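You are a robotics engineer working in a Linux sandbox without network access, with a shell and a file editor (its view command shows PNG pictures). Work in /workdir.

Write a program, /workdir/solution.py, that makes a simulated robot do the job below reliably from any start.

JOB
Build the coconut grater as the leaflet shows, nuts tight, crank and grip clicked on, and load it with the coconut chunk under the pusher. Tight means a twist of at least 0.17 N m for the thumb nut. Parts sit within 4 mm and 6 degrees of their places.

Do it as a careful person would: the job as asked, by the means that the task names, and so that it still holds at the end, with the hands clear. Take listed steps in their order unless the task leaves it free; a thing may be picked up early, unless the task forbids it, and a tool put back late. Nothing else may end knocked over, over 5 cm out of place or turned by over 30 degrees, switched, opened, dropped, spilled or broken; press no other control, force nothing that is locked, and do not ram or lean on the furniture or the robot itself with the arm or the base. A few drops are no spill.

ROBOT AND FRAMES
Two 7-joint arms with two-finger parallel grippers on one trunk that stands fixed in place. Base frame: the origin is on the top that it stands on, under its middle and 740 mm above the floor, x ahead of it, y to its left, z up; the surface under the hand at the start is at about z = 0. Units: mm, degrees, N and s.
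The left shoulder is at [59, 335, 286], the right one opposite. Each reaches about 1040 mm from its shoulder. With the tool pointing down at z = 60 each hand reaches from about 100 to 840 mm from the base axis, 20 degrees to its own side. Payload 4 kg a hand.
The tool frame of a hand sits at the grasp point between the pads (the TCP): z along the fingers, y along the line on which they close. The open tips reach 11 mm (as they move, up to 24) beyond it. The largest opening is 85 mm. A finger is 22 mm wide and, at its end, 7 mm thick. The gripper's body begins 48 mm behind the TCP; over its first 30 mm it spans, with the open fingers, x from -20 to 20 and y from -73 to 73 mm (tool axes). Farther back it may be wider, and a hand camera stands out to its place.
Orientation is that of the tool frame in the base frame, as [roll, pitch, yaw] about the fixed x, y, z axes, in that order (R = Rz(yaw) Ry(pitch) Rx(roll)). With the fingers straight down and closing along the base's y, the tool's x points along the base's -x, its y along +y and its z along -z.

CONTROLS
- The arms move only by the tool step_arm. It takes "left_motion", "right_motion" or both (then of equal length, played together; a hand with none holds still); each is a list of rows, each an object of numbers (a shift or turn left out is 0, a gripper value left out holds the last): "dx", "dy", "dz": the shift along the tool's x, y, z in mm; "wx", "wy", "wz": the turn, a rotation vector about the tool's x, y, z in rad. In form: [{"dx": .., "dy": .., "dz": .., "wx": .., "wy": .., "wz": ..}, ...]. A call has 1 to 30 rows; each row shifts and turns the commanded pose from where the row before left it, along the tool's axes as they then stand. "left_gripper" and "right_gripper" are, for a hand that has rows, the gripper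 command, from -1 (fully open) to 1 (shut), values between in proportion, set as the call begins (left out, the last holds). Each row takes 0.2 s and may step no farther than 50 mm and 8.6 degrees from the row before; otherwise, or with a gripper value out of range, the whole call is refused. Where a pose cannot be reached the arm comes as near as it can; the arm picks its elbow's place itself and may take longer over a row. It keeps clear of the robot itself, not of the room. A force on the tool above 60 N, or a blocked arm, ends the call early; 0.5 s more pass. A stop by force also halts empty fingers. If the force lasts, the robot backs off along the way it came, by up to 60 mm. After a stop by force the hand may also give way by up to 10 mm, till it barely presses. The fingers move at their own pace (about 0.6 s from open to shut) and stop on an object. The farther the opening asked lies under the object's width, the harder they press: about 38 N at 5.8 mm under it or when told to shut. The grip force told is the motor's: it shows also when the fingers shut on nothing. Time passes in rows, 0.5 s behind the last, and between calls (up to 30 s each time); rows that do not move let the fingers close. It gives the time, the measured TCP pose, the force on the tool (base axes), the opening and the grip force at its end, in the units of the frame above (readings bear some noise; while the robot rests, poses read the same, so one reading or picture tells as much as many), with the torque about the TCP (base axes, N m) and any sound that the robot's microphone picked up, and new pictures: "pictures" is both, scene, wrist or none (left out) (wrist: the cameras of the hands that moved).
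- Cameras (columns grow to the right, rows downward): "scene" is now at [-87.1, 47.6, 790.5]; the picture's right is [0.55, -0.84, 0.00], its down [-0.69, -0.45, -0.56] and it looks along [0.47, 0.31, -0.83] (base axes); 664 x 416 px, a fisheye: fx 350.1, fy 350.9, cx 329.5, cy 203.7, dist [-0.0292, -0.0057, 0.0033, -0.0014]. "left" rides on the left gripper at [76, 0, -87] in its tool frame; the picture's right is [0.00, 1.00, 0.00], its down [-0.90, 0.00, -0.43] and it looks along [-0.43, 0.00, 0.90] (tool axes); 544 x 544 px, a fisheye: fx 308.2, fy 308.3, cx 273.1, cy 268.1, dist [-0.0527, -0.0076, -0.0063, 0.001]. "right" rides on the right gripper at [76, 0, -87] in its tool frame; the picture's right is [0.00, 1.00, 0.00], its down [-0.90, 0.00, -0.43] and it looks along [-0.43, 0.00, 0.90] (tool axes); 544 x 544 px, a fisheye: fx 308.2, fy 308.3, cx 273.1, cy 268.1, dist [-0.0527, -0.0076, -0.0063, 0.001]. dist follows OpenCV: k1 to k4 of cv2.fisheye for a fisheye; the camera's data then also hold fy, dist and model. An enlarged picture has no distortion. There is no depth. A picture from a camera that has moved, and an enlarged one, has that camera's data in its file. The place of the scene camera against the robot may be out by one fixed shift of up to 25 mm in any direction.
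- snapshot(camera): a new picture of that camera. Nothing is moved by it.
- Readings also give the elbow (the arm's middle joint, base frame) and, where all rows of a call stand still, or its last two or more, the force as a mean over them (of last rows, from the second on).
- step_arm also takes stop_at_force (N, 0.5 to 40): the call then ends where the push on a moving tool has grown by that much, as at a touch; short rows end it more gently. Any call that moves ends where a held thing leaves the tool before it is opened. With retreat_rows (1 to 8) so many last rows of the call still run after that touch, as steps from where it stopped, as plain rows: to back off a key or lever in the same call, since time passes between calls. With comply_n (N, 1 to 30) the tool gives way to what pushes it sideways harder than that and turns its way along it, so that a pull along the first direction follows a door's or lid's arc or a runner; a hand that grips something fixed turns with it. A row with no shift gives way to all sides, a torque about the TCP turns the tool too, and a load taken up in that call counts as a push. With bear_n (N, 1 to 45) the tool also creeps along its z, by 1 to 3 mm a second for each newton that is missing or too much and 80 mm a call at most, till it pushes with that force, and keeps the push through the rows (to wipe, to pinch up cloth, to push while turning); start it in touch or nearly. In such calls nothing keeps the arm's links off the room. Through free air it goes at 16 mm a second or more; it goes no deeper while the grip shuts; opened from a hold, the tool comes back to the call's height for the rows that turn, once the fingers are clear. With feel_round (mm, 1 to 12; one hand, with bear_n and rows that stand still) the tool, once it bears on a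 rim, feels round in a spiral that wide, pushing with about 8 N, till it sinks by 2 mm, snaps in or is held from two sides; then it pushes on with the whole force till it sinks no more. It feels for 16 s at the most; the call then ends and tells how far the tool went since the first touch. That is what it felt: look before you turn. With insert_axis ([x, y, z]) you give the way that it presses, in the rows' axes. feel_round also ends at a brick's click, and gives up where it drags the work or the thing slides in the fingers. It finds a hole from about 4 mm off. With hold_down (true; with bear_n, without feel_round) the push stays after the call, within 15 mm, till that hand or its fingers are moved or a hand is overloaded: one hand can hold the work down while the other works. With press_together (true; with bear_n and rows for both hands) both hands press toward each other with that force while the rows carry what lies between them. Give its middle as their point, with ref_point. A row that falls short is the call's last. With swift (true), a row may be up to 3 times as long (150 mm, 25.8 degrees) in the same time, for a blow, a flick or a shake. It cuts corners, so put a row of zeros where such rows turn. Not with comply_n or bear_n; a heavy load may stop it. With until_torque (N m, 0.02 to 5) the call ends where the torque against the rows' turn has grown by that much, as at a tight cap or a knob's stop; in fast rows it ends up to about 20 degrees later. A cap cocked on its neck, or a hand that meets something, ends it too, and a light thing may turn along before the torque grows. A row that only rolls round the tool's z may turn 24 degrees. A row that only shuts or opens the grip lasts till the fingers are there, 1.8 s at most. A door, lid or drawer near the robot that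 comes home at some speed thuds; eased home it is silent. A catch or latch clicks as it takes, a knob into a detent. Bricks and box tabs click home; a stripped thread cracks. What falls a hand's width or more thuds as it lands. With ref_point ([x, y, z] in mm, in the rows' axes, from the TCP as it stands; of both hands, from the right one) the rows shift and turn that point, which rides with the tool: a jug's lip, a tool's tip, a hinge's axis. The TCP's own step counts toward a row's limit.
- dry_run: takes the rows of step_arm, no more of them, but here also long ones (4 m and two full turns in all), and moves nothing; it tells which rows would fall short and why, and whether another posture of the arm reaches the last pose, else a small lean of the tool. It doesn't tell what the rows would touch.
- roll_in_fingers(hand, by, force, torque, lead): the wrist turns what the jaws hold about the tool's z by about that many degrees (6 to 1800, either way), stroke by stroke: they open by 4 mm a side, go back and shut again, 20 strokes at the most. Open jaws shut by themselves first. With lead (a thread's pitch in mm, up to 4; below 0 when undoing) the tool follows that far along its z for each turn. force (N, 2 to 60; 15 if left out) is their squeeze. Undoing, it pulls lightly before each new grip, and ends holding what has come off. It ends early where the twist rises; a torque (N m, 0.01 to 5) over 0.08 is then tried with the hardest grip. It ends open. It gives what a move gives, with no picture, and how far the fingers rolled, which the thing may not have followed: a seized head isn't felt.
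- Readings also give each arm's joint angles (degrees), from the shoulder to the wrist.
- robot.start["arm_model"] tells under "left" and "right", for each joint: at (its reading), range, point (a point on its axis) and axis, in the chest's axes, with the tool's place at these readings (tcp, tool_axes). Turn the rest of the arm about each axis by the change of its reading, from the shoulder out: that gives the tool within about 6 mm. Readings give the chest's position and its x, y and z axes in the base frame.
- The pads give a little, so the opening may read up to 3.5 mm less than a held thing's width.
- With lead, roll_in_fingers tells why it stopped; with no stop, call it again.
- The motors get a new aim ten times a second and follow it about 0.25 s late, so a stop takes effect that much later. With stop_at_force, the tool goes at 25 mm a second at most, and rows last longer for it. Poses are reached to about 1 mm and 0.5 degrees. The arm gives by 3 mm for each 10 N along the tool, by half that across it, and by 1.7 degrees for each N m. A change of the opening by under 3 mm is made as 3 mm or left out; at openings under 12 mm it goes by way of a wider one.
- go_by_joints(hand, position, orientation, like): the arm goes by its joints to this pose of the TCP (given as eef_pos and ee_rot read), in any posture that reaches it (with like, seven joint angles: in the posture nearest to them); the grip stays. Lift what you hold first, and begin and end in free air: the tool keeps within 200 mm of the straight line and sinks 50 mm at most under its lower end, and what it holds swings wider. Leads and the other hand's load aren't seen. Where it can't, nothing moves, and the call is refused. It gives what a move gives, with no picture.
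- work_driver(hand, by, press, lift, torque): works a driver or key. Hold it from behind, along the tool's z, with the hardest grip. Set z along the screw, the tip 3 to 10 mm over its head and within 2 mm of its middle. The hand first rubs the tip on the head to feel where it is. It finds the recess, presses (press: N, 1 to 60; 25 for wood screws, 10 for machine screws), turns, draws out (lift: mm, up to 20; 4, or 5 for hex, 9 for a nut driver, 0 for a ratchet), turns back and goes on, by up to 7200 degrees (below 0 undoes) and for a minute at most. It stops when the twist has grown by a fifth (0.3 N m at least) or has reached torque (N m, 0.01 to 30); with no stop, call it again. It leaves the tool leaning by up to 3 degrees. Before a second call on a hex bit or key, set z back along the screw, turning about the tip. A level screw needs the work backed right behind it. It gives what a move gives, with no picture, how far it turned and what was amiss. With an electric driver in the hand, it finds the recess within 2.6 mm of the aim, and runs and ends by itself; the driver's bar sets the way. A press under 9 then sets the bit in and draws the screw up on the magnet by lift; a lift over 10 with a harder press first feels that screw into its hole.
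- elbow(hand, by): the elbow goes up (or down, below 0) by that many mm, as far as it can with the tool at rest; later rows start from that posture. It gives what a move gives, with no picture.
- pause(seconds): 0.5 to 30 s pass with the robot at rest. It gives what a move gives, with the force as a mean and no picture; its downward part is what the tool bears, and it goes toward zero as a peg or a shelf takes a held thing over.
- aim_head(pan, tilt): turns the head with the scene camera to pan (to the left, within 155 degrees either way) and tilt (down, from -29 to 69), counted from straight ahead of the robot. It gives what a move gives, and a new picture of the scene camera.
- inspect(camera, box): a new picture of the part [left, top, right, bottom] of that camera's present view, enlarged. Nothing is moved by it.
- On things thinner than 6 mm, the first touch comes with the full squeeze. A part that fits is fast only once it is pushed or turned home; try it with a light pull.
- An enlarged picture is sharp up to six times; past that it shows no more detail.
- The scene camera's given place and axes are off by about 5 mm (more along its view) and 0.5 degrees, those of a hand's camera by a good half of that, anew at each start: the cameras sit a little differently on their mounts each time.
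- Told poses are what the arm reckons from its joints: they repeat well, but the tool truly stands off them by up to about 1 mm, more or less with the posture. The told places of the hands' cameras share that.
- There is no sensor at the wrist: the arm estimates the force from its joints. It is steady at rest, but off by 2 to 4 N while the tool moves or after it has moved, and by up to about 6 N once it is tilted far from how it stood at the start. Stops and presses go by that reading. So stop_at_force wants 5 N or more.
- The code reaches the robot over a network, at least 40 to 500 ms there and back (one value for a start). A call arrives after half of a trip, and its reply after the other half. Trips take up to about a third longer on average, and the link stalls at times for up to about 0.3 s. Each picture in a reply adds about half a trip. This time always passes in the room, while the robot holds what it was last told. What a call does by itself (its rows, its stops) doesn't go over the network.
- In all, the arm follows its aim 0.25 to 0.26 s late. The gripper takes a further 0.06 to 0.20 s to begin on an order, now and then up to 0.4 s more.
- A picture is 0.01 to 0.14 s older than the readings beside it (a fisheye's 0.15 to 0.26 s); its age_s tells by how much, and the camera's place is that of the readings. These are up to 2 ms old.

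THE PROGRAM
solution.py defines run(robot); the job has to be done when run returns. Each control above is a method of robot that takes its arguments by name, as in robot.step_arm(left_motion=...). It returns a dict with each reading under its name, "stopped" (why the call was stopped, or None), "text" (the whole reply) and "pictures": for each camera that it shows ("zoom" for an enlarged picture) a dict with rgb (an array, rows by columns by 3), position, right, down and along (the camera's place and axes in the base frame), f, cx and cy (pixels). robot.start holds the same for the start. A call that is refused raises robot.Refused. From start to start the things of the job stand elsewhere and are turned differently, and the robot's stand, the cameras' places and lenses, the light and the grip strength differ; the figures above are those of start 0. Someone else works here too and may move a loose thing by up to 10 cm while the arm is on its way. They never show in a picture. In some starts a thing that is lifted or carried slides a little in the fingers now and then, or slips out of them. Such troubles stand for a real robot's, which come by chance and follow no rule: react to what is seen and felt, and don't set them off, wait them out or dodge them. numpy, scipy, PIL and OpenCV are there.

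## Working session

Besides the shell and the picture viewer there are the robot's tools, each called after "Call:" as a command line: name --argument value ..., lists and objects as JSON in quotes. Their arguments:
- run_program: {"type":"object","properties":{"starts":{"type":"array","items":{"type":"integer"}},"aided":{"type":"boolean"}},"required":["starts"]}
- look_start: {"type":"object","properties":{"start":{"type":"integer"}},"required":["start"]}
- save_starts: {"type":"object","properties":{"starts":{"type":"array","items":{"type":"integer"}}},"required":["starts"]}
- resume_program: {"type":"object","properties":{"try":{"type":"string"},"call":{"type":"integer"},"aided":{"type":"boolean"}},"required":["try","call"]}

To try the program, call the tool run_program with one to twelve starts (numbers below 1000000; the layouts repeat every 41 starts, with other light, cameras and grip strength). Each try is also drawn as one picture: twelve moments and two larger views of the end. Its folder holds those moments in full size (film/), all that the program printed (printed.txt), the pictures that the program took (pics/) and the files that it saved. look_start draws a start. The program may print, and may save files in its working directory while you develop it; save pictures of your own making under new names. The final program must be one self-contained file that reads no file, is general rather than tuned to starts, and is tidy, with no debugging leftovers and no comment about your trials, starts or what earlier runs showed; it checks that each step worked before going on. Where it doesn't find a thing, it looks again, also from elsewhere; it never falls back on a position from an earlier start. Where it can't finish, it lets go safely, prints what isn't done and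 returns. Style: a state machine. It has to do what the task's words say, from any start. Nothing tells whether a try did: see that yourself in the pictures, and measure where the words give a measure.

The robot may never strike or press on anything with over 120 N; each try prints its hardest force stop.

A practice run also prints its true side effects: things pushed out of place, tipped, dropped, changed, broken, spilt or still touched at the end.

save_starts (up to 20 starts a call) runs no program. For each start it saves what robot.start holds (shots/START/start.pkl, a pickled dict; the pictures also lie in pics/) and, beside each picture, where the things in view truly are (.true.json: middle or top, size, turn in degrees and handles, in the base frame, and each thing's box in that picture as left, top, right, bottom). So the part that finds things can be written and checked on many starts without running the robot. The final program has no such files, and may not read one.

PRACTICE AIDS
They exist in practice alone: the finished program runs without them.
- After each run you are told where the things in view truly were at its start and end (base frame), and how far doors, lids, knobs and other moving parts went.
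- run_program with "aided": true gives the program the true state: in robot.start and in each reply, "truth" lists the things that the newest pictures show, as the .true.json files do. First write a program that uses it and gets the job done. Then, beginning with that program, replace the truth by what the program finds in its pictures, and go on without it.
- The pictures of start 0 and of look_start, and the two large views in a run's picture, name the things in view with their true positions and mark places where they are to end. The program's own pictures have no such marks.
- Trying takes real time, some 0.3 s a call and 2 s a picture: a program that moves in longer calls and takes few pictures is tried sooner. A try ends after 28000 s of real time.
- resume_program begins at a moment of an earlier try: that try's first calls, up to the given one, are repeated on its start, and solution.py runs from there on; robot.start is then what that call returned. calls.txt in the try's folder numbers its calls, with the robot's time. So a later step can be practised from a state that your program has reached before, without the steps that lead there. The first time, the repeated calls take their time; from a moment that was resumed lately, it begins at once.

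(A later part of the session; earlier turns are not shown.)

```bash
cd /workdir && cat dev/hook.py dev/build.py dev/lg.sh; ls runs | tail -20; dev/lg.sh 43 0 500 560 200 | head -120
```

```text
# ================= dev hook =================
import pickle, base64, traceback, time as _time, zlib, io
from PIL import Image
np.set_printoptions(precision=1,suppress=True,linewidth=200)
DEV=dict(calls=0,pics=0,link=None,verbose=False,truth={},quiet=False)
LOG=open('log.txt','w',buffering=1)
def P(*a): print('[%d %.0fs]'%(DEV['calls'],DEV['link'].readings['time']),*a,file=LOG)
_print=print
def print(*a,**k):
    if k: return _print(*a,**k)
    _print('[%d]'%DEV['calls'],*a); P('!!',*a)
    import sys; e=sys.exc_info()[1]
    if e is not None and not isinstance(e,Mishap): _print(traceback.format_exc()[-700:]); DEV['bugs']=DEV.get('bugs',0)+1
def show(T):
    return '%s rpy%s'%(T[:3,3].round(1),Rotation.from_matrix(T[:3,:3]).as_euler('xyz',degrees=True).round(1))
def delta(A,B):
    return 'd%s r%s'%((B[:3,3]-A[:3,3]).round(1),np.degrees(Rotation.from_matrix(B[:3,:3]@A[:3,:3].T).as_rotvec()).round(1))
_call=Link.call
def call(self,control,**a):
    t0=self.readings['time']; q0={h:np.array(self.readings[h+'_joint angles']) for h in('left','right')}
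    try: r=_call(self,control,**a)
    except Exception as e:
        P('REFUSED',control,str(e)[:150]); raise
    DEV['calls']+=1
    extra=[l[:90] for l in r['text'].split('\n') if not l.startswith(('time','left_','right_','chest','head','left joints','right joints','truth'))]
    if control=='go_by_joints':
        h=a['hand']; q=np.array(r[h+'_joint angles'])
        if DEV['verbose'] or r['stopped'] or abs(q-a['like']).max()>4 or 'heard' in r['text']: P('  go',h,'dq %.0f'%abs(q-q0[h]).max(),'off %.1f'%abs(q-a['like']).max(),q.round(),r[h+'_eef_pos'],extra)
    elif control=='step_arm':
        for h in('left','right'):
          if h+'_motion' in a:
            if DEV['state']=='INSERT':
                arm=DEV['job'].arm; e=(arm.tool-arm.aim)[:3,3]; w=DEV['job'].part.inward; P('  lag',(e-w*(e@w)).round(1),'%.1f'%(e@w),'%.1f deg'%gap(arm.tool,arm.aim)[1])
            if extra or r['stopped'] or DEV['verbose'] or 'stop_at_force' in a or DEV['state'] in('CLICK','TURN_CRANK') or (DEV['state']=='GRASP' and r[h+'_grip_force']>3):
                P('  step',h,len(a[h+'_motion']),{k[-7:]:round(v,2) if isinstance(v,float) else v for k,v in a.items() if 'motion' not in k},r[h+'_eef_pos'],'F',r[h+'_wrist_force'],'w',r[h+'_grip_width'],r[h+'_grip_force'],extra or '')
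    elif control not in('inspect','snapshot','aim_head'):
        h=a.get('hand','left')
        P('  ',control,'pos',r[h+'_eef_pos'],r[h+'_ee_rot'],'w',r[h+'_grip_width'],extra)
    return r
Link.call=call
def overlay(view,items):
    im=view.rgb.copy()
    for shape,T,col in items:
        p,_,s=shape.outline(apply(inverse(T),view.eye),700); w=apply(T,p); w=w[unhidden(w,view.eye,view.screens)]
        for u in view.project(w):
            if 0<=u[0]<im.shape[1]-1 and 0<=u[1]<im.shape[0]-1: im[int(round(u[1])),int(round(u[0]))]=col
    return im
_locate=locate
def near_truth(name,mid):
    ts=[t for t in DEV['link'].readings.get('truth',[]) if t['name'].endswith(name) and 'top' not in t['name'] and 'mill' not in t['name']]
    if not ts: return ''
    t=min(ts,key=lambda t:np.linalg.norm(t['centre']-mid)); return 'err%s y%s t%s'%((mid-t['centre']).round(1),t.get('yaw'),t.get('tilt'))
def locate(views,shape,guess,spread,frame=None,**k):
    T,s=_locate(views,shape,guess,spread,frame,**k); DEV.setdefault('scores',[]).append((T,s))
    job=DEV.get('job'); name=next((p.kind.label for p in job.scene.parts if p.kind.shape.pieces is shape.pieces),'group').split()[-1]
    if not DEV['quiet']:
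        DEV['pics']+=1
        P('  locate',name+('PEG' if shape.focus else ''),'%.2f'%s,delta(guess,T),near_truth(name,apply(T,(shape.low+shape.high)/2)),'#%d'%DEV['pics'])
        Image.fromarray(overlay(views[0],[(shape,T,(0,0,255))])).save('L%03d_%s.jpg'%(DEV['pics'],name),quality=85)
    return T,s
_recognise=recognise
def recognise(view,blob,wanted):
    DEV['quiet']=True; s=_recognise(view,blob,wanted); DEV['quiet']=False; DEV['pics']+=1
    name=s.kind.label.split()[-1] if s else 'none'
    P('  blob',blob.mean(0)[:2].round(),len(blob),name,'%.2f'%s.merit if s else '',near_truth(name,s.middle) if s else '','#%d'%DEV['pics'])
    Image.fromarray(overlay(view,[(s.kind.shape,s.pose,(0,0,255))] if s else [])).save('R%03d_%s.jpg'%(DEV['pics'],name),quality=80)
    return s
_swing=Job.sight_swing
def sight_swing(self,view,crank):
    DEV['quiet']=True; DEV['scores']=[]; r=_swing(self,view,crank); DEV['quiet']=False; DEV['pics']+=1
    P('  swing',r,'%.1f'%crank.swung,' '.join('%.0f:%.0f'%(heading((inverse(crank.ideal)@T)[:3,0]),100*s) for T,s in DEV['scores']),near_truth('crank',crank.middle),'#%d'%DEV['pics'])
    Image.fromarray(overlay(view,[(crank.kind.shape,crank.pose,(0,0,255))])).save('L%03d_swing.jpg'%DEV['pics'],quality=85)
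    return r
Job.sight_swing=sight_swing
_preference=preference
def preference(*a):
    v=_preference(*a); P('  preference %.0f'%v); return v
_merit_of=merit_of
def merit_of(*a):
    v=_merit_of(*a)
    if not DEV['quiet']: P('  merit %.2f'%v)
    return v
def fixed(job):
    d={('cls',k):v for k,v in globals().items() if isinstance(v,type)}
    d['link',]=job.link
    for a in job.arms: d['chain',a.side]=a.chain; d['lens',a.side]=a.lens
    for p in job.scene.parts:
        d['kind',p.kind.label]=p.kind
        for i,g in enumerate(p.kind.grasps): d['grasp',p.kind.label,i]=g
    for i,g in enumerate(CHUTE_GRASPS): d['chute',i]=g
    for i,g in enumerate(CRANK_PIN_GRASPS): d['crankpin',i]=g
    return d
def save_state(job,state):
    ids={id(v):k for k,v in fixed(job).items()}
    class Pk(pickle.Pickler):
        def persistent_id(s,o): return repr(ids[id(o)]) if id(o) in ids else None
    b=io.BytesIO(); Pk(b,2).dump(dict(state=state.name,calls=DEV['calls'],job=vars(job),heard=job.link.heard,readings={k:v for k,v in job.link.readings.items() if k not in('pictures','text')}))
    open('state_%04d_%s.pkl'%(DEV['calls'],state.name),'wb').write(zlib.compress(b.getvalue()))
def load_state(job,data):
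    objs={repr(k):v for k,v in fixed(job).items()}
    class Up(pickle.Unpickler):
        def persistent_load(s,k): return objs[k]
    d=Up(io.BytesIO(zlib.decompress(data))).load(); vars(job).update(d['job']); DEV['calls']=d['calls']; DEV['readings']=d.get('readings'); job.link.heard=d['heard']
    for p,q in zip(job.scene.parts,leaflet()):
        for k in('seat','travel','play','turns','peg'): setattr(p,k,getattr(q,k))
    for a in job.arms: vars(a).setdefault('shunned',[]); vars(a).setdefault('balked',None)
    job.scene.furniture.entries=job.scene.furniture.entries[:3]+STAND.entries+job.scene.furniture.entries[-6:] if len(job.scene.furniture.entries)>3+len(STAND.entries)+6 else job.scene.furniture.entries
    return State[d['state']]
def wrap_states(cls):
    for st in State:
        n=st.name.lower()
        if hasattr(cls,n):
            def make(f,st):
                def g(self):
                    DEV['state']=st.name
                    if st.name in('CHOOSE','GRASP','CARRY','ALIGN','INSERT','SCREW','CLICK','VERIFY','RECOVER','STEADY','SEARCH','FINISH','TURN_CRANK','RELEASE'): save_state(self,st)
                    pl=self.plan
                    P(st.name,self.part.kind.label if self.part and st.name not in('CHOOSE','STUDY','SEARCH') else '',
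                      '%s %.1f %s'%(pl.arm.side,pl.price,pl.arm.tool[:3,2].round(2).tolist()) if st.name in('GRASP','ALIGN','SET_DOWN') else '')
                    if DEV.get('stop') and DEV['stop'](self,st): return State.DONE
                    if DEV.get('bugs',0)>1 or self.mishaps>DEV.get('mishaps',9) or _time.process_time()>DEV.get('cpu',900) or self.link.readings['time']>DEV.get('simtime',2600):
                        print('DEV LIMIT'); return State.DONE
                    if st.name=='SEARCH':
                        DEV['searches']=DEV.get('searches',0)+1
                        if DEV['searches']>7: print('DEV LIMIT searches'); return State.DONE
                    return f(self)
                return g
            setattr(cls,n,make(getattr(cls,n),st))
class Resumed:
    def __init__(s,robot,first):
        s.__dict__['r']=robot; s.__dict__['start']={**first,**robot.start,'pictures':first['pictures']}
    def __getattr__(s,n): return getattr(s.r,n)
def run(robot):
    cls=globals().get('DevJob',Job); wrap_states(cls)
    blob=globals().get('BLOB') and pickle.loads(zlib.decompress(base64.b64decode(BLOB)))
    if blob: robot=Resumed(robot,blob['first'])
    else:
        first=dict(robot.start); first['pictures']={k:{**v,'rgb':np.zeros_like(v['rgb'])} for k,v in first['pictures'].items()}; first.pop('truth',None)
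        pickle.dump(first,open('first.pkl','wb'))
    job=cls(robot); DEV['job']=job; DEV['link']=job.link
    if blob: pickle.dump(blob['first'],open('first.pkl','wb'))
    t=_time.process_time()
    try:
        if blob:
            st=load_state(job,blob['state'])
            if hasattr(job,'resumed'): st=job.resumed(st) or st
            job.run(st)
        else: job.run()
    except Exception: print(traceback.format_exc()[-900:])
    P('end; cpu %.0f s'%(_time.process_time()-t)); save_state(job,State.DONE)
    if 'truth' in job.link.readings: audit(job)
def audit(job):
    ts=job.link.call('snapshot',camera='scene').get('truth',[]); sc=job.scene
    b=[t for t in ts if t['name'].endswith('base')]
    if not b: return P('audit: no base')
    B=shift(*b[0]['centre'][:2],0)@turn(Z,b[0]['yaw']); sc.base.pose=B; out=[]
    for p in sc.parts[1:]:
        name=p.kind.label.split()[-1]; c=[t for t in ts if t['name'].endswith(name) and 'top' not in t['name'] and 'mill' not in t['name']]
        if not c or not p.fitted: out.append(name+' ?'); continue
        want=apply(p.ideal,p.kind.shape.middle); t=min(c,key=lambda t:np.linalg.norm(t['centre']-want))
        out.append('%s%s y%.0f t%s'%(name,((t['centre']-want)@B[:3,:3]).round().astype(int).tolist(),wrap(t['yaw']-b[0]['yaw']),t['tilt']))
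    P('audit',' '.join(out).replace(', ',','))
"""build.py [dev|exp.py] [run:start:call[:STATE]]  -> solution.py ; no args = final program"""
import sys,glob,pickle,base64,zlib
src=''.join(open(f).read() for f in sorted(glob.glob('/workdir/src/*.py')))
args=sys.argv[1:]
if args:
    src+=open('/workdir/dev/hook.py').read()
    for a in args:
        if a.endswith('.py'): src+='\n'+open('/workdir/dev/'+a).read()
        elif ':' in a:
            r,s,c,*st=a.split(':'); d=glob.glob(f'/workdir/runs/{int(r):03d}_start{s}')[0]
            f=sorted(glob.glob(f'{d}/state_{int(c):04d}_{st[0] if st else "*"}.pkl'))[0]; print(f)
            blob=dict(first=pickle.load(open(d+'/first.pkl','rb')),state=open(f,'rb').read())
            src+='\nBLOB=%r\n'%base64.b64encode(zlib.compress(pickle.dumps(blob))).decode()
compile(src,'solution.py','exec')
open('/workdir/solution.py','w').write(src); print(len(src.split('\n')),'lines')
#!/bin/bash
# lg.sh run start from to
awk -v a=$3 -v b=$4 '{c=substr($1,2)+0; if(c>=a&&c<=b) print}' /workdir/runs/$(printf %03d $1)_start$2/log.txt | sed -e 's/np.float64//g' -e 's/  */ /g' -e "s/stopped in row \([0-9]*\) ([a-z]* hand): /stop\1 /" -e 's/the force on the tool changed by as much as was asked.*/force/' | cut -c1-${5:-170}
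038_start27
038_start4
038_start9
039_start0
039_start1
039_start12
039_start4
039_start7
039_start9
040_start0
040_start1
040_start12
040_start13
040_start22
040_start4
040_start7
040_start9
041_start13
042_start13
043_start0
[500 995s] CLICK crank 
[501 996s] step right 3 {} [433.8, 90.8, 165.9] F [-2.6, -8.2, 0.7] w 23.7 37.8 
[502 998s] step right 3 {} [434.1, 91.8, 165.9] F [-3.3, -11.7, 1.7] w 23.9 37.9 
[503 999s] step right 3 {} [435.1, 92.5, 165.5] F [-4.0, -15.0, 2.7] w 23.9 37.7 
[504 1000s] step right 3 {} [434.9, 93.3, 165.3] F [-3.3, -17.1, 3.3] w 23.9 37.8 
[505 1001s] step right 3 {} [435.5, 94.6, 165.3] F [-3.6, -18.8, 3.9] w 23.9 37.6 
[506 1002s] step right 3 {} [435.8, 95.4, 165.4] F [-4.0, -21.6, 4.3] w 23.9 37.6 
[507 1004s] step right 3 {} [435.9, 97.0, 165.6] F [-4.6, -24.1, 4.4] w 23.9 37.2 ['heard: snap']
[508 1006s] step right 8 {} [433.3, 89.8, 165.4] F [1.8, 2.6, -4.6] w 23.7 37.3 
[508 1006s] RELEASE crank 
[515 1021s] step left 21 {'t_force': 25} [434.5, 217.5, 312.1] F [-2.4, 1.0, -0.6] w 61.2 0.1 
[515 1021s] VERIFY crank 
[516 1021s] locate group 0.44 d[-0.2 -0.1 -0. ] r[ 0.3 -0.2 -0.1] #1
[516 1021s] locate group 0.46 d[-0.1 -0. -0. ] r[-0.4 -0.8 0.7] #2
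[516 1021s] locate group 0.43 d[-0.1 0.2 0.2] r[-0.6 0. -0.2] #3
[516 1021s] swing True 81.5 -36:26 -17:21 -5:34 -4:37 9:26 20:19 42:26 42:25 68:26 81:69 82:71 95:26 106:25 123:41 129:41 err[-1.8 1.1 -0.9] y-1.0 t90 #4
[516 1021s] locate crank 0.65 d[ 0.6 -0.8 0.4] r[-0.1 -0.1 0.4] err[-0.4 0.1 -0.1] y-1.0 t90 #5
[516 1021s] CHOOSE 
[516 1021s] TURN_CRANK crank 
[519 1032s] step right 3 {'gripper': 0.34} [501.6, 27.3, 245.7] F [0.2, 0.4, -0.6] w 27.6 0.0 
[520 1032s] swing True 82.1 -27:30 -27:33 -12:28 -8:23 16:28 26:41 35:39 50:31 63:38 82:59 82:59 101:30 102:30 123:47 err[-2.1 1.1 -0.1] y-1.0 t90 #6
[520 1032s] locate crank 0.72 d[ 0.5 -0.4 0.4] r[0.1 0.1 0.2] err[-0.5 0.3 0. ] y-1.0 t90 #7
[521 1035s] step right 6 {} [500.8, 59.9, 191.8] F [0.9, 0.1, 0.9] w 27.6 0.1 
[522 1037s] step right 8 {'t_force': 10} [501.6, 79.6, 157.0] F [1.0, 1.6, 0.5] w 27.6 0.0 
[523 1038s] step right 3 {'gripper': 0.87} [500.8, 79.9, 157.4] F [0.4, 1.4, -0.7] w 8.1 30.2 
[524 1041s] step right 24 {'t_force': 20} [500.2, 74.1, 136.0] F [1.1, -0.9, 0.6] w 7.6 29.7 ['stop11 force
[525 1042s] step right 2 {} [500.4, 73.9, 136.2] F [1.7, -1.3, 1.2] w 7.6 30.8 
[526 1044s] step right 3 {'gripper': 0.34} [499.7, 74.2, 135.7] F [1.4, -0.9, -0.3] w 27.6 0.1 
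[527 1045s] step right 6 {} [498.4, 58.9, 161.2] F [1.2, -0.3, -1.4] w 27.6 0.0 
[528 1047s] step right 6 {} [495.8, 21.4, 226.0] F [-0.1, 0.6, -0.3] w 27.6 0.0 
[529 1047s] swing True 120.6 -27:32 -27:36 -13:29 5:30 21:28 25:35 31:40 57:33 67:43 67:43 85:25 92:18 112:55 121:61 err[-7.9 7.6 31.1] y1.0 t99 #8
[529 1047s] locate crank 0.37 d[-0. -0. 0.] r[ 0.3 0.7 -0.5] err[-7.5 7.7 31.5] y1.0 t99 #9
[529 1047s] CHOOSE 
[529 1047s] TURN_CRANK crank 
[531 1051s] step right 3 {'gripper': 0.34} [492.3, 27.6, 290.5] F [1.0, 0.0, -0.7] w 27.6 0.0 
[532 1051s] swing False 120.6 -33:12 -20:43 -15:31 3:25 21:36 22:41 29:30 55:32 61:31 67:28 77:36 98:18 111:34 125:39 134:37 146:37 153:31 err[-7.9 7.6 31.1] y1.0 t99 #10
[533 1054s] step right 6 {} [490.7, 59.9, 234.8] F [0.4, 0.1, -1.4] w 27.6 0.0 
[534 1056s] step right 8 {'t_force': 10} [491.2, 80.0, 200.3] F [0.2, -0.5, -0.3] w 27.6 0.1 
[535 1058s] step right 3 {'gripper': 0.87} [491.1, 80.0, 200.5] F [0.2, -0.6, 0.0] w 5.3 0.1 
[536 1059s] step right 2 {} [491.1, 80.1, 200.5] F [0.2, -0.6, 0.0] w 5.3 0.0 
[537 1060s] step right 3 {'gripper': 0.34} [490.1, 79.4, 200.3] F [1.3, 0.3, 0.4] w 28.3 0.2 
[538 1062s] step right 6 {} [490.8, 65.2, 226.3] F [0.6, 0.1, 0.2] w 28.3 0.1 
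[539 1064s] step right 6 {} [490.5, 27.3, 291.1] F [1.4, 1.3, 0.0] w 28.3 0.1 
[540 1064s] swing False 120.6 -32:10 -20:46 -15:27 3:23 21:29 22:34 30:32 55:30 66:28 67:27 77:37 99:17 111:35 124:46 128:39 146:34 153:30 err[-7.9 7.6 31.1] y1.0 t99 #11
[540 1064s] CHOOSE 
[540 1064s] APPROACH crank grip 
[542 1070s] GRASP crank grip right 5.9 [0.2, 0.09, -0.98]
[544 1072s] locate grip 0.98 d[-1. -2.8 -0.3] r[-0. 0. -0.] err[-0.3 -1.1 0.1] y24.0 t88 #12
[546 1074s] locate grip 0.91 d[-0. -0.3 -0.4] r[0. 0. 0.] err[-0.3 -1.4 -0.3] y24.0 t88 #13
[547 1077s] step right 10 {'t_force': 10} [192.1, -8.1, 26.9] F [-1.0, 0.7, 1.0] w 35.2 0.1 
[548 1078s] step right 3 {'gripper': 1.0} [191.9, -7.9, 28.1] F [-0.9, 0.6, 2.2] w 20.7 38.3 
[548 1078s] LIFT crank grip 
[550 1083s] CARRY crank grip 
[551 1083s] locate grip 0.76 d[ 0.1 0.3 -0.3] r[ 0.1 -0.2 0.3] err[-1.3 -0.7 -0.7] y33.0 t88 #14
[553 1091s] STEADY crank grip 
[556 1097s] locate base 0.80 d[-0.3 -0.1 0.1] r[ 0. -0. -0.] err[-0.1 0.9 -0.3] y-91.0 t0 #15
[558 1101s] step left 9 {'t_force': 10} [433.9, 164.4, 220.8] F [-1.9, -0.3, -1.6] w 61.2 0.1 
[560 1104s] ALIGN crank grip right 2.4 [-0.23, 0.25, -0.94]
```

```bash
cd /workdir && for s in 0 1 4 7 9 12 22; do echo == $s; tail -2 runs/040_start$s/log.txt | cut -c1-420; done; tail -2 runs/043_start0/log.txt | cut -c1-420; dev/lg.sh 43 0 560 720 200 | grep -v "locate\|lag" | head -120
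```

```text
== 0
[658 1290s] end; cpu 172 s
[659 1290s] audit bowl[0,1,0] y-65 t0 post[0,1,0] y-180 t0 pin[1,-4,1] y0 t3 cradle[1,1,0] y0 t0 drum[-1,1,1] y86 t90 hood[1,0,1] y0 t0 nut[1,1,1] y61 t0 nut[1,1,1] y23 t0 crank[-1,34,28] y91 t90 grip[-1,68,59] y-90 t90 chunk ? pusher ?
== 1
[589 1204s] end; cpu 166 s
[590 1204s] audit bowl[-1,1,0] y-26 t0 post[0,0,0] y0 t0 pin[0,-3,1] y0 t3 cradle[1,1,0] y0 t0 drum[1,1,0] y-91 t90 hood[1,0,1] y0 t0 nut[0,1,1] y62 t0 nut[0,1,1] y94 t0 crank[1,-2,0] y-94 t90 grip[2,-6,2] y-88 t90 chunk[2,2,0] y175 t3 pusher[2,2,1] y0 t3
== 4
[843 1860s] end; cpu 203 s
[844 1860s] audit bowl[0,0,0] y43 t0 post[0,1,0] y-180 t0 pin[1,-3,1] y1 t3 cradle[0,1,0] y0 t0 drum[-1,1,1] y-90 t90 hood[0,0,1] y0 t0 nut[0,2,1] y-111 t0 nut[0,1,1] y64 t0 crank[-1,17,4] y91 t90 grip[0,32,10] y90 t90 chunk[0,0,0] y-89 t2 pusher[1,-1,1] y-180 t2
== 7
[644 1217s] end; cpu 169 s
[645 1217s] audit bowl[1,0,0] y97 t0 post[1,0,1] y0 t0 pin[0,-4,1] y0 t3 cradle[0,0,0] y1 t0 drum[2,0,0] y-89 t90 hood[1,-1,1] y1 t0 nut[2,0,1] y29 t0 nut[-1,0,1] y-49 t0 crank[2,2,0] y172 t90 grip[2,1,2] y91 t90 chunk[1,2,0] y-89 t1 pusher[1,1,1] y-179 t1
== 9
[750 1518s] end; cpu 200 s
[751 1518s] audit bowl[2,0,0] y-19 t0 post[0,0,0] y0 t0 pin[0,-3,1] y-1 t3 cradle[0,1,0] y0 t0 drum[-1,1,1] y90 t90 hood[0,0,1] y0 t0 nut[0,1,1] y-47 t0 nut[0,1,1] y-134 t0 crank[-1,-3,1] y-91 t90 grip[0,-6,3] y-90 t90 chunk ? pusher[1,-2,1] y90 t2
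== 12
[646 1384s] end; cpu 187 s
[647 1384s] audit bowl[-2,0,0] y84 t0 post[0,1,0] y-180 t0 pin[-1,-3,1] y0 t3 cradle[-1,1,0] y0 t0 drum[1,1,1] y-88 t90 hood[0,0,1] y0 t0 nut[-1,1,1] y156 t0 nut[-1,1,1] y-7 t0 crank[1,4,0] y95 t90 grip ? chunk ? pusher ?
== 22
[780 1679s] end; cpu 202 s
[781 1679s] audit bowl[0,0,0] y-144 t0 post[-1,0,0] y-180 t0 pin[0,-5,1] y0 t3 cradle[-1,1,0] y0 t0 drum[-2,1,1] y90 t91 hood[0,0,1] y0 t0 nut[-1,1,1] y109 t0 nut[0,1,1] y-94 t0 crank[-2,-2,0] y-108 t91 grip ? chunk ? pusher ?
[732 1403s] end; cpu 34 s
[733 1403s] audit bowl[0,2,0] y-64 t0 post[0,1,0] y-180 t0 pin[1,-2,1] y0 t3 cradle[0,1,0] y-3 t0 drum[-1,0,1] y88 t91 hood[0,0,1] y-2 t0 nut[-2,1,1] y59 t0 nut[3,0,1] y21 t0 crank[-1,1,0] y96 t91 grip[-1,3,2] y88 t91 chunk[6,5,0] y-2 t1 pusher[1,1,1] y-92 t1
[560 1104s] ALIGN crank grip right 2.4 [-0.23, 0.25, -0.94]
[563 1106s] swing True 75.5 -32:10 -25:6 -18:4 -4:8 14:7 24:20 32:19 49:17 67:56 75:88 80:82 91:71 98:38 124:41 129:37 144:39 151:44 err[-1.2 -0.8 -2.9] y-1.0 t90 #20
[565 1109s] !! align: the crank has moved
[565 1109s] RECOVER crank grip 
[566 1110s] step right 1 {'t_force': 25} [508.5, 20.3, 259.4] F [1.4, -0.4, -0.9] w 20.7 38.0 
[569 1118s] step left 22 {'t_force': 25} [435.1, 217.4, 304.8] F [-2.7, 1.4, -2.1] w 61.2 0.0 
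[569 1118s] CARRY crank grip 
[572 1124s] STEADY crank grip 
[577 1134s] step left 9 {'t_force': 10} [434.3, 164.5, 221.1] F [-3.1, 1.4, -1.4] w 61.2 0.1 
[579 1137s] ALIGN crank grip right 2.6 [-0.22, 0.26, -0.94]
[582 1139s] swing True 77.9 -34:1 -28:11 -13:10 -4:5 15:8 25:11 34:18 45:24 66:49 78:95 79:94 89:65 109:32 err[-2.5 -1. -2.2] y-1.0 t90 #30
[584 1142s] INSERT crank grip 
[586 1146s] step right 15 {'t_force': 8} [504.6, 68.0, 153.4] F [1.5, -0.3, 0.4] w 20.7 38.7 ['stop7 force
[586 1146s] !! insert: the crank grip stopped 18 mm short of its seat
[586 1146s] RECOVER crank grip 
[587 1147s] step right 3 {'t_force': 25} [502.5, 53.9, 152.8] F [0.5, -1.3, -1.2] w 20.7 37.7 
[588 1151s] step right 14 {'t_force': 25} [514.2, 19.0, 208.5] F [0.5, -0.8, -0.6] w 20.7 37.7 
[591 1158s] step left 21 {'t_force': 25} [436.0, 217.3, 312.1] F [-1.8, -0.5, -2.2] w 62.3 0.0 
[591 1158s] CARRY crank grip 
[594 1164s] STEADY crank grip 
[599 1174s] step left 9 {'t_force': 10} [435.1, 164.1, 220.5] F [-1.1, 0.8, 0.6] w 62.3 0.0 
[601 1177s] ALIGN crank grip right 2.8 [-0.19, 0.26, -0.95]
[604 1179s] swing True 78.2 -37:7 -25:9 -15:11 -2:3 14:6 25:12 37:17 47:21 67:49 78:91 80:88 90:57 108:36 err[-2.3 -1. -2.5] y-1.0 t90 #40
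[606 1182s] INSERT crank grip 
[608 1187s] step right 15 {'t_force': 8} [505.6, 87.5, 153.4] F [0.5, -6.2, 1.0] w 20.7 38.0 
[608 1187s] CLICK crank grip 
[609 1188s] step right 3 {} [506.1, 88.7, 153.2] F [1.0, -8.6, 1.6] w 20.7 38.2 
[610 1190s] step right 3 {} [506.2, 89.9, 153.4] F [0.0, -11.3, 1.7] w 20.7 37.5 ['heard: snap']
[611 1191s] step right 5 {} [505.0, 87.5, 153.5] F [0.8, 0.8, 0.9] w 20.7 38.0 
[611 1191s] RELEASE crank grip 
[618 1205s] step left 22 {'t_force': 25} [436.6, 217.7, 313.2] F [-2.1, -1.1, -2.5] w 62.3 0.1 
[618 1205s] VERIFY crank grip 
[619 1205s] swing True 80.6 -33:10 -25:1 -11:27 0:31 13:37 27:45 28:45 51:50 64:75 72:75 81:87 97:71 99:72 115:57 err[-2.2 -1.1 -0.3] y-1.0 t90 #47
[619 1205s] CHOOSE 
[619 1205s] TURN_CRANK crank grip 
[624 1224s] step right 3 {'gripper': 0.18} [555.1, 27.8, 228.1] F [0.5, -1.5, -0.6] w 35.2 0.1 
[625 1224s] swing True 82.3 -33:11 -30:9 -14:14 -1:22 9:20 17:21 35:19 46:27 54:28 82:74 82:75 98:24 111:36 124:48 err[-0.9 -1.1 0.7] y-1.0 t90 #50
[626 1227s] step right 6 {} [526.8, 62.7, 184.0] F [0.9, -0.9, 1.4] w 35.2 0.1 
[627 1230s] step right 8 {'t_force': 10} [509.0, 83.2, 153.1] F [0.3, -0.7, -0.1] w 35.2 0.0 
[628 1231s] step right 3 {'gripper': 0.56} [509.5, 82.7, 154.5] F [1.0, -1.3, -0.4] w 20.7 17.9 
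[629 1237s] step right 24 {'t_force': 20} [457.8, 76.4, 99.1] F [1.5, -2.8, -0.5] w 20.7 7.8 ['stop24 force
[630 1238s] step right 2 {} [458.1, 76.4, 98.6] F [1.4, -2.2, 0.1] w 20.7 9.7 
[631 1239s] step right 3 {'gripper': 0.18} [457.6, 76.2, 98.2] F [-0.4, -2.8, -0.2] w 35.6 0.0 
[632 1241s] step right 6 {} [470.0, 60.9, 121.3] F [2.4, -1.2, -2.0] w 35.6 0.1 
[633 1243s] step right 6 {} [499.8, 22.2, 177.8] F [2.0, -1.1, 0.5] w 35.6 0.0 
[634 1243s] swing False 82.4 -33:18 -24:14 -16:19 -1:28 11:24 24:32 37:34 48:27 67:32 69:32 91:38 92:36 110:21 122:30 err[22.1 4.3 3.8] y-9.0 t91 #52
[634 1243s] CHOOSE 
[634 1243s] TURN_CRANK crank 
[636 1246s] step right 3 {'gripper': 0.18} [529.0, 27.5, 241.5] F [0.6, -1.2, 0.0] w 35.6 0.0 
[637 1246s] swing False 82.4 -29:8 -28:9 -11:17 3:18 11:18 21:19 32:18 48:25 60:31 68:34 79:29 98:20 110:24 127:44 err[22.1 4.3 3.8] y-9.0 t91 #53
[638 1249s] step right 6 {} [515.4, 63.0, 187.9] F [0.6, -0.9, -1.3] w 35.6 0.0 
[639 1252s] step right 8 {'t_force': 10} [509.2, 81.4, 156.6] F [3.2, -3.4, 2.8] w 35.6 0.1 
[640 1253s] step right 3 {'gripper': 0.56} [507.3, 83.5, 155.2] F [1.8, -1.1, 1.2] w 18.4 0.0 
[641 1254s] step right 2 {} [507.3, 83.5, 155.2] F [1.6, -1.1, 1.0] w 18.4 0.2 
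[642 1256s] step right 3 {'gripper': 0.18} [508.5, 83.5, 155.5] F [3.2, -1.8, 1.4] w 35.6 0.0 
[643 1257s] step right 6 {} [514.2, 68.3, 179.9] F [-0.5, 0.2, 0.8] w 35.6 0.1 
[644 1259s] step right 6 {} [530.7, 30.5, 243.2] F [1.9, 0.5, -1.6] w 35.6 0.1 
[645 1259s] swing False 82.4 -29:9 -28:10 -10:16 3:17 14:19 21:20 41:25 49:29 59:30 75:29 77:27 97:23 111:25 127:45 err[22.1 4.3 4.8] y-9.0 t91 #54
[645 1259s] CHOOSE 
[645 1259s] APPROACH coconut chunk 
[649 1274s] GRASP coconut chunk left 7.8 [0.08, -0.25, -0.97]
[654 1280s] step left 10 {'t_force': 10} [528.7, 207.7, 41.7] F [-1.2, 0.0, -0.4] w 38.4 0.0 
[655 1282s] step left 3 {'gripper': 0.51} [528.3, 207.7, 41.8] F [-0.6, 0.3, -0.5] w 23.9 14.2 
[655 1282s] LIFT coconut chunk 
[657 1286s] CARRY coconut chunk 
[659 1288s] ALIGN coconut chunk left 0.6 [-0.01, -0.28, -0.96]
[662 1288s] INSERT coconut chunk 
[664 1294s] step left 10 {'t_force': 8} [421.9, 164.0, 255.0] F [0.2, -0.2, -1.5] w 23.9 14.1 
[664 1294s] RELEASE coconut chunk 
[668 1301s] VERIFY coconut chunk 
[669 1301s] CHOOSE 
[669 1301s] TURN_CRANK coconut chunk 
[672 1307s] step left 3 {'gripper': 0.18} [473.7, 20.0, 245.7] F [-1.0, 2.0, 3.0] w 35.2 0.1 
[673 1307s] swing True 74.4 -29:18 -29:18 -11:23 -8:20 16:16 22:23 33:22 52:17 69:24 74:72 74:73 104:22 106:25 123:33 err[-0.7 1.5 -1.2] y-9.0 t91 #70
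[674 1310s] step left 6 {} [474.6, 55.9, 179.3] F [1.5, 0.9, 1.9] w 35.2 0.0 
[675 1312s] step left 8 {'t_force': 10} [477.4, 75.8, 144.9] F [0.3, 2.7, 2.6] w 35.2 0.1 
[676 1314s] step left 3 {'gripper': 0.56} [477.2, 75.8, 145.2] F [-0.4, 2.6, 2.2] w 20.7 18.0 
[677 1317s] step left 24 {'t_force': 20} [460.8, 77.6, 113.9] F [-1.9, 1.1, 3.5] w 20.5 17.4 ['stop15 force
[678 1318s] step left 2 {} [461.2, 77.6, 114.3] F [-2.0, 1.3, 3.4] w 20.5 18.5 
[679 1320s] step left 3 {'gripper': 0.18} [461.7, 77.7, 114.7] F [-1.7, 0.8, 3.5] w 35.6 0.0 
[680 1322s] step left 7 {} [458.7, 62.6, 141.1] F [0.8, 2.5, 2.6] w 35.6 0.0 
[681 1324s] step left 6 {} [451.4, 25.9, 206.0] F [1.3, 1.8, 0.9] w 35.6 0.0 
[682 1324s] swing True 50.6 -31:15 -30:15 -13:26 5:17 16:21 27:20 36:17 51:71 51:67 71:8 92:25 93:24 103:23 err[-1.6 2.1 -1.6] y-7.0 t91 #72
[682 1324s] CHOOSE 
[682 1324s] TURN_CRANK crank 
[684 1327s] step left 3 {'gripper': 0.18} [458.7, 25.5, 210.2] F [0.0, 0.7, 1.3] w 35.6 0.0 
[685 1327s] swing True 50.6 -29:18 -29:19 -11:24 -8:20 18:22 20:22 38:22 51:69 51:65 72:7 82:8 err[-1.7 2. -1.6] y-7.0 t91 #74
[686 1330s] step left 6 {} [462.5, 59.4, 153.1] F [0.2, 2.4, 4.4] w 35.6 0.0 
[687 1333s] step left 9 {'t_force': 10} [465.0, 79.6, 118.7] F [-0.2, 1.8, 2.6] w 35.6 0.1 
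[688 1334s] step left 3 {'gripper': 0.56} [464.7, 78.8, 118.7] F [-1.8, 2.4, 2.6] w 20.7 16.8 
[689 1338s] step left 18 {'t_force': 20} [442.0, 80.3, 102.0] F [0.8, 2.2, 4.0] w 20.5 18.0 ['stop14 force
[690 1338s] step left 2 {} [442.2, 80.2, 102.2] F [0.6, 2.2, 4.0] w 20.5 17.5 
[691 1340s] step left 3 {'gripper': 0.18} [442.0, 80.3, 102.6] F [0.5, 2.0, 3.7] w 34.7 0.0 
[692 1342s] step left 6 {} [439.1, 66.0, 128.9] F [0.3, 0.8, 2.4] w 34.7 0.0 
[693 1344s] step left 6 {} [433.0, 29.0, 193.7] F [-0.2, 2.4, 1.0] w 34.7 0.0 
[694 1344s] swing False 49.9 -35:12 -20:22 -17:19 -0:19 11:18 31:43 31:43 52:16 56:17 74:12 90:27 err[9.3 1.1 4.2] y-7.0 t91 #76
[694 1344s] CHOOSE 
[694 1344s] APPROACH pusher 
[695 1347s] GRASP pusher left 0.7 [0.0, 0.0, -1.0]
[700 1353s] step left 10 {'t_force': 10} [464.4, 2.7, 55.6] F [-2.9, 2.5, -0.2] w 45.5 0.1 
[701 1355s] step left 3 {'gripper': 1.0} [464.4, 2.7, 55.5] F [-3.1, 2.3, -0.3] w 32.0 37.8 
[701 1355s] LIFT pusher 
[703 1359s] CARRY pusher 
[705 1361s] ALIGN pusher left 0.3 [0.0, -0.0, -1.0]
[708 1361s] INSERT pusher 
[710 1368s] step left 14 {'t_force': 8} [419.4, 159.4, 255.1] F [-0.6, 3.1, 3.1] w 32.0 37.7 
[710 1368s] RELEASE pusher 
[714 1374s] VERIFY pusher 
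[715 1374s] CHOOSE 
[715 1374s] TURN_CRANK pusher 
[717 1379s] step left 3 {'gripper': 0.18} [455.6, 24.3, 210.5] F [0.3, 3.2, 2.8] w 34.7 0.1 
[718 1379s] swing True 32.6 -29:15 -29:16 -11:28 -4:16 11:18 33:73 33:71 46:21 61:13 70:14 91:19 err[-0.9 2.1 -0.9] y-7.0 t91 #90
[718 1379s] CHOOSE 
[718 1379s] TURN_CRANK crank 
[720 1383s] step left 3 {'gripper': 0.18} [439.1, 26.3, 195.6] F [1.2, 1.9, 1.2] w 34.7 0.0 
```

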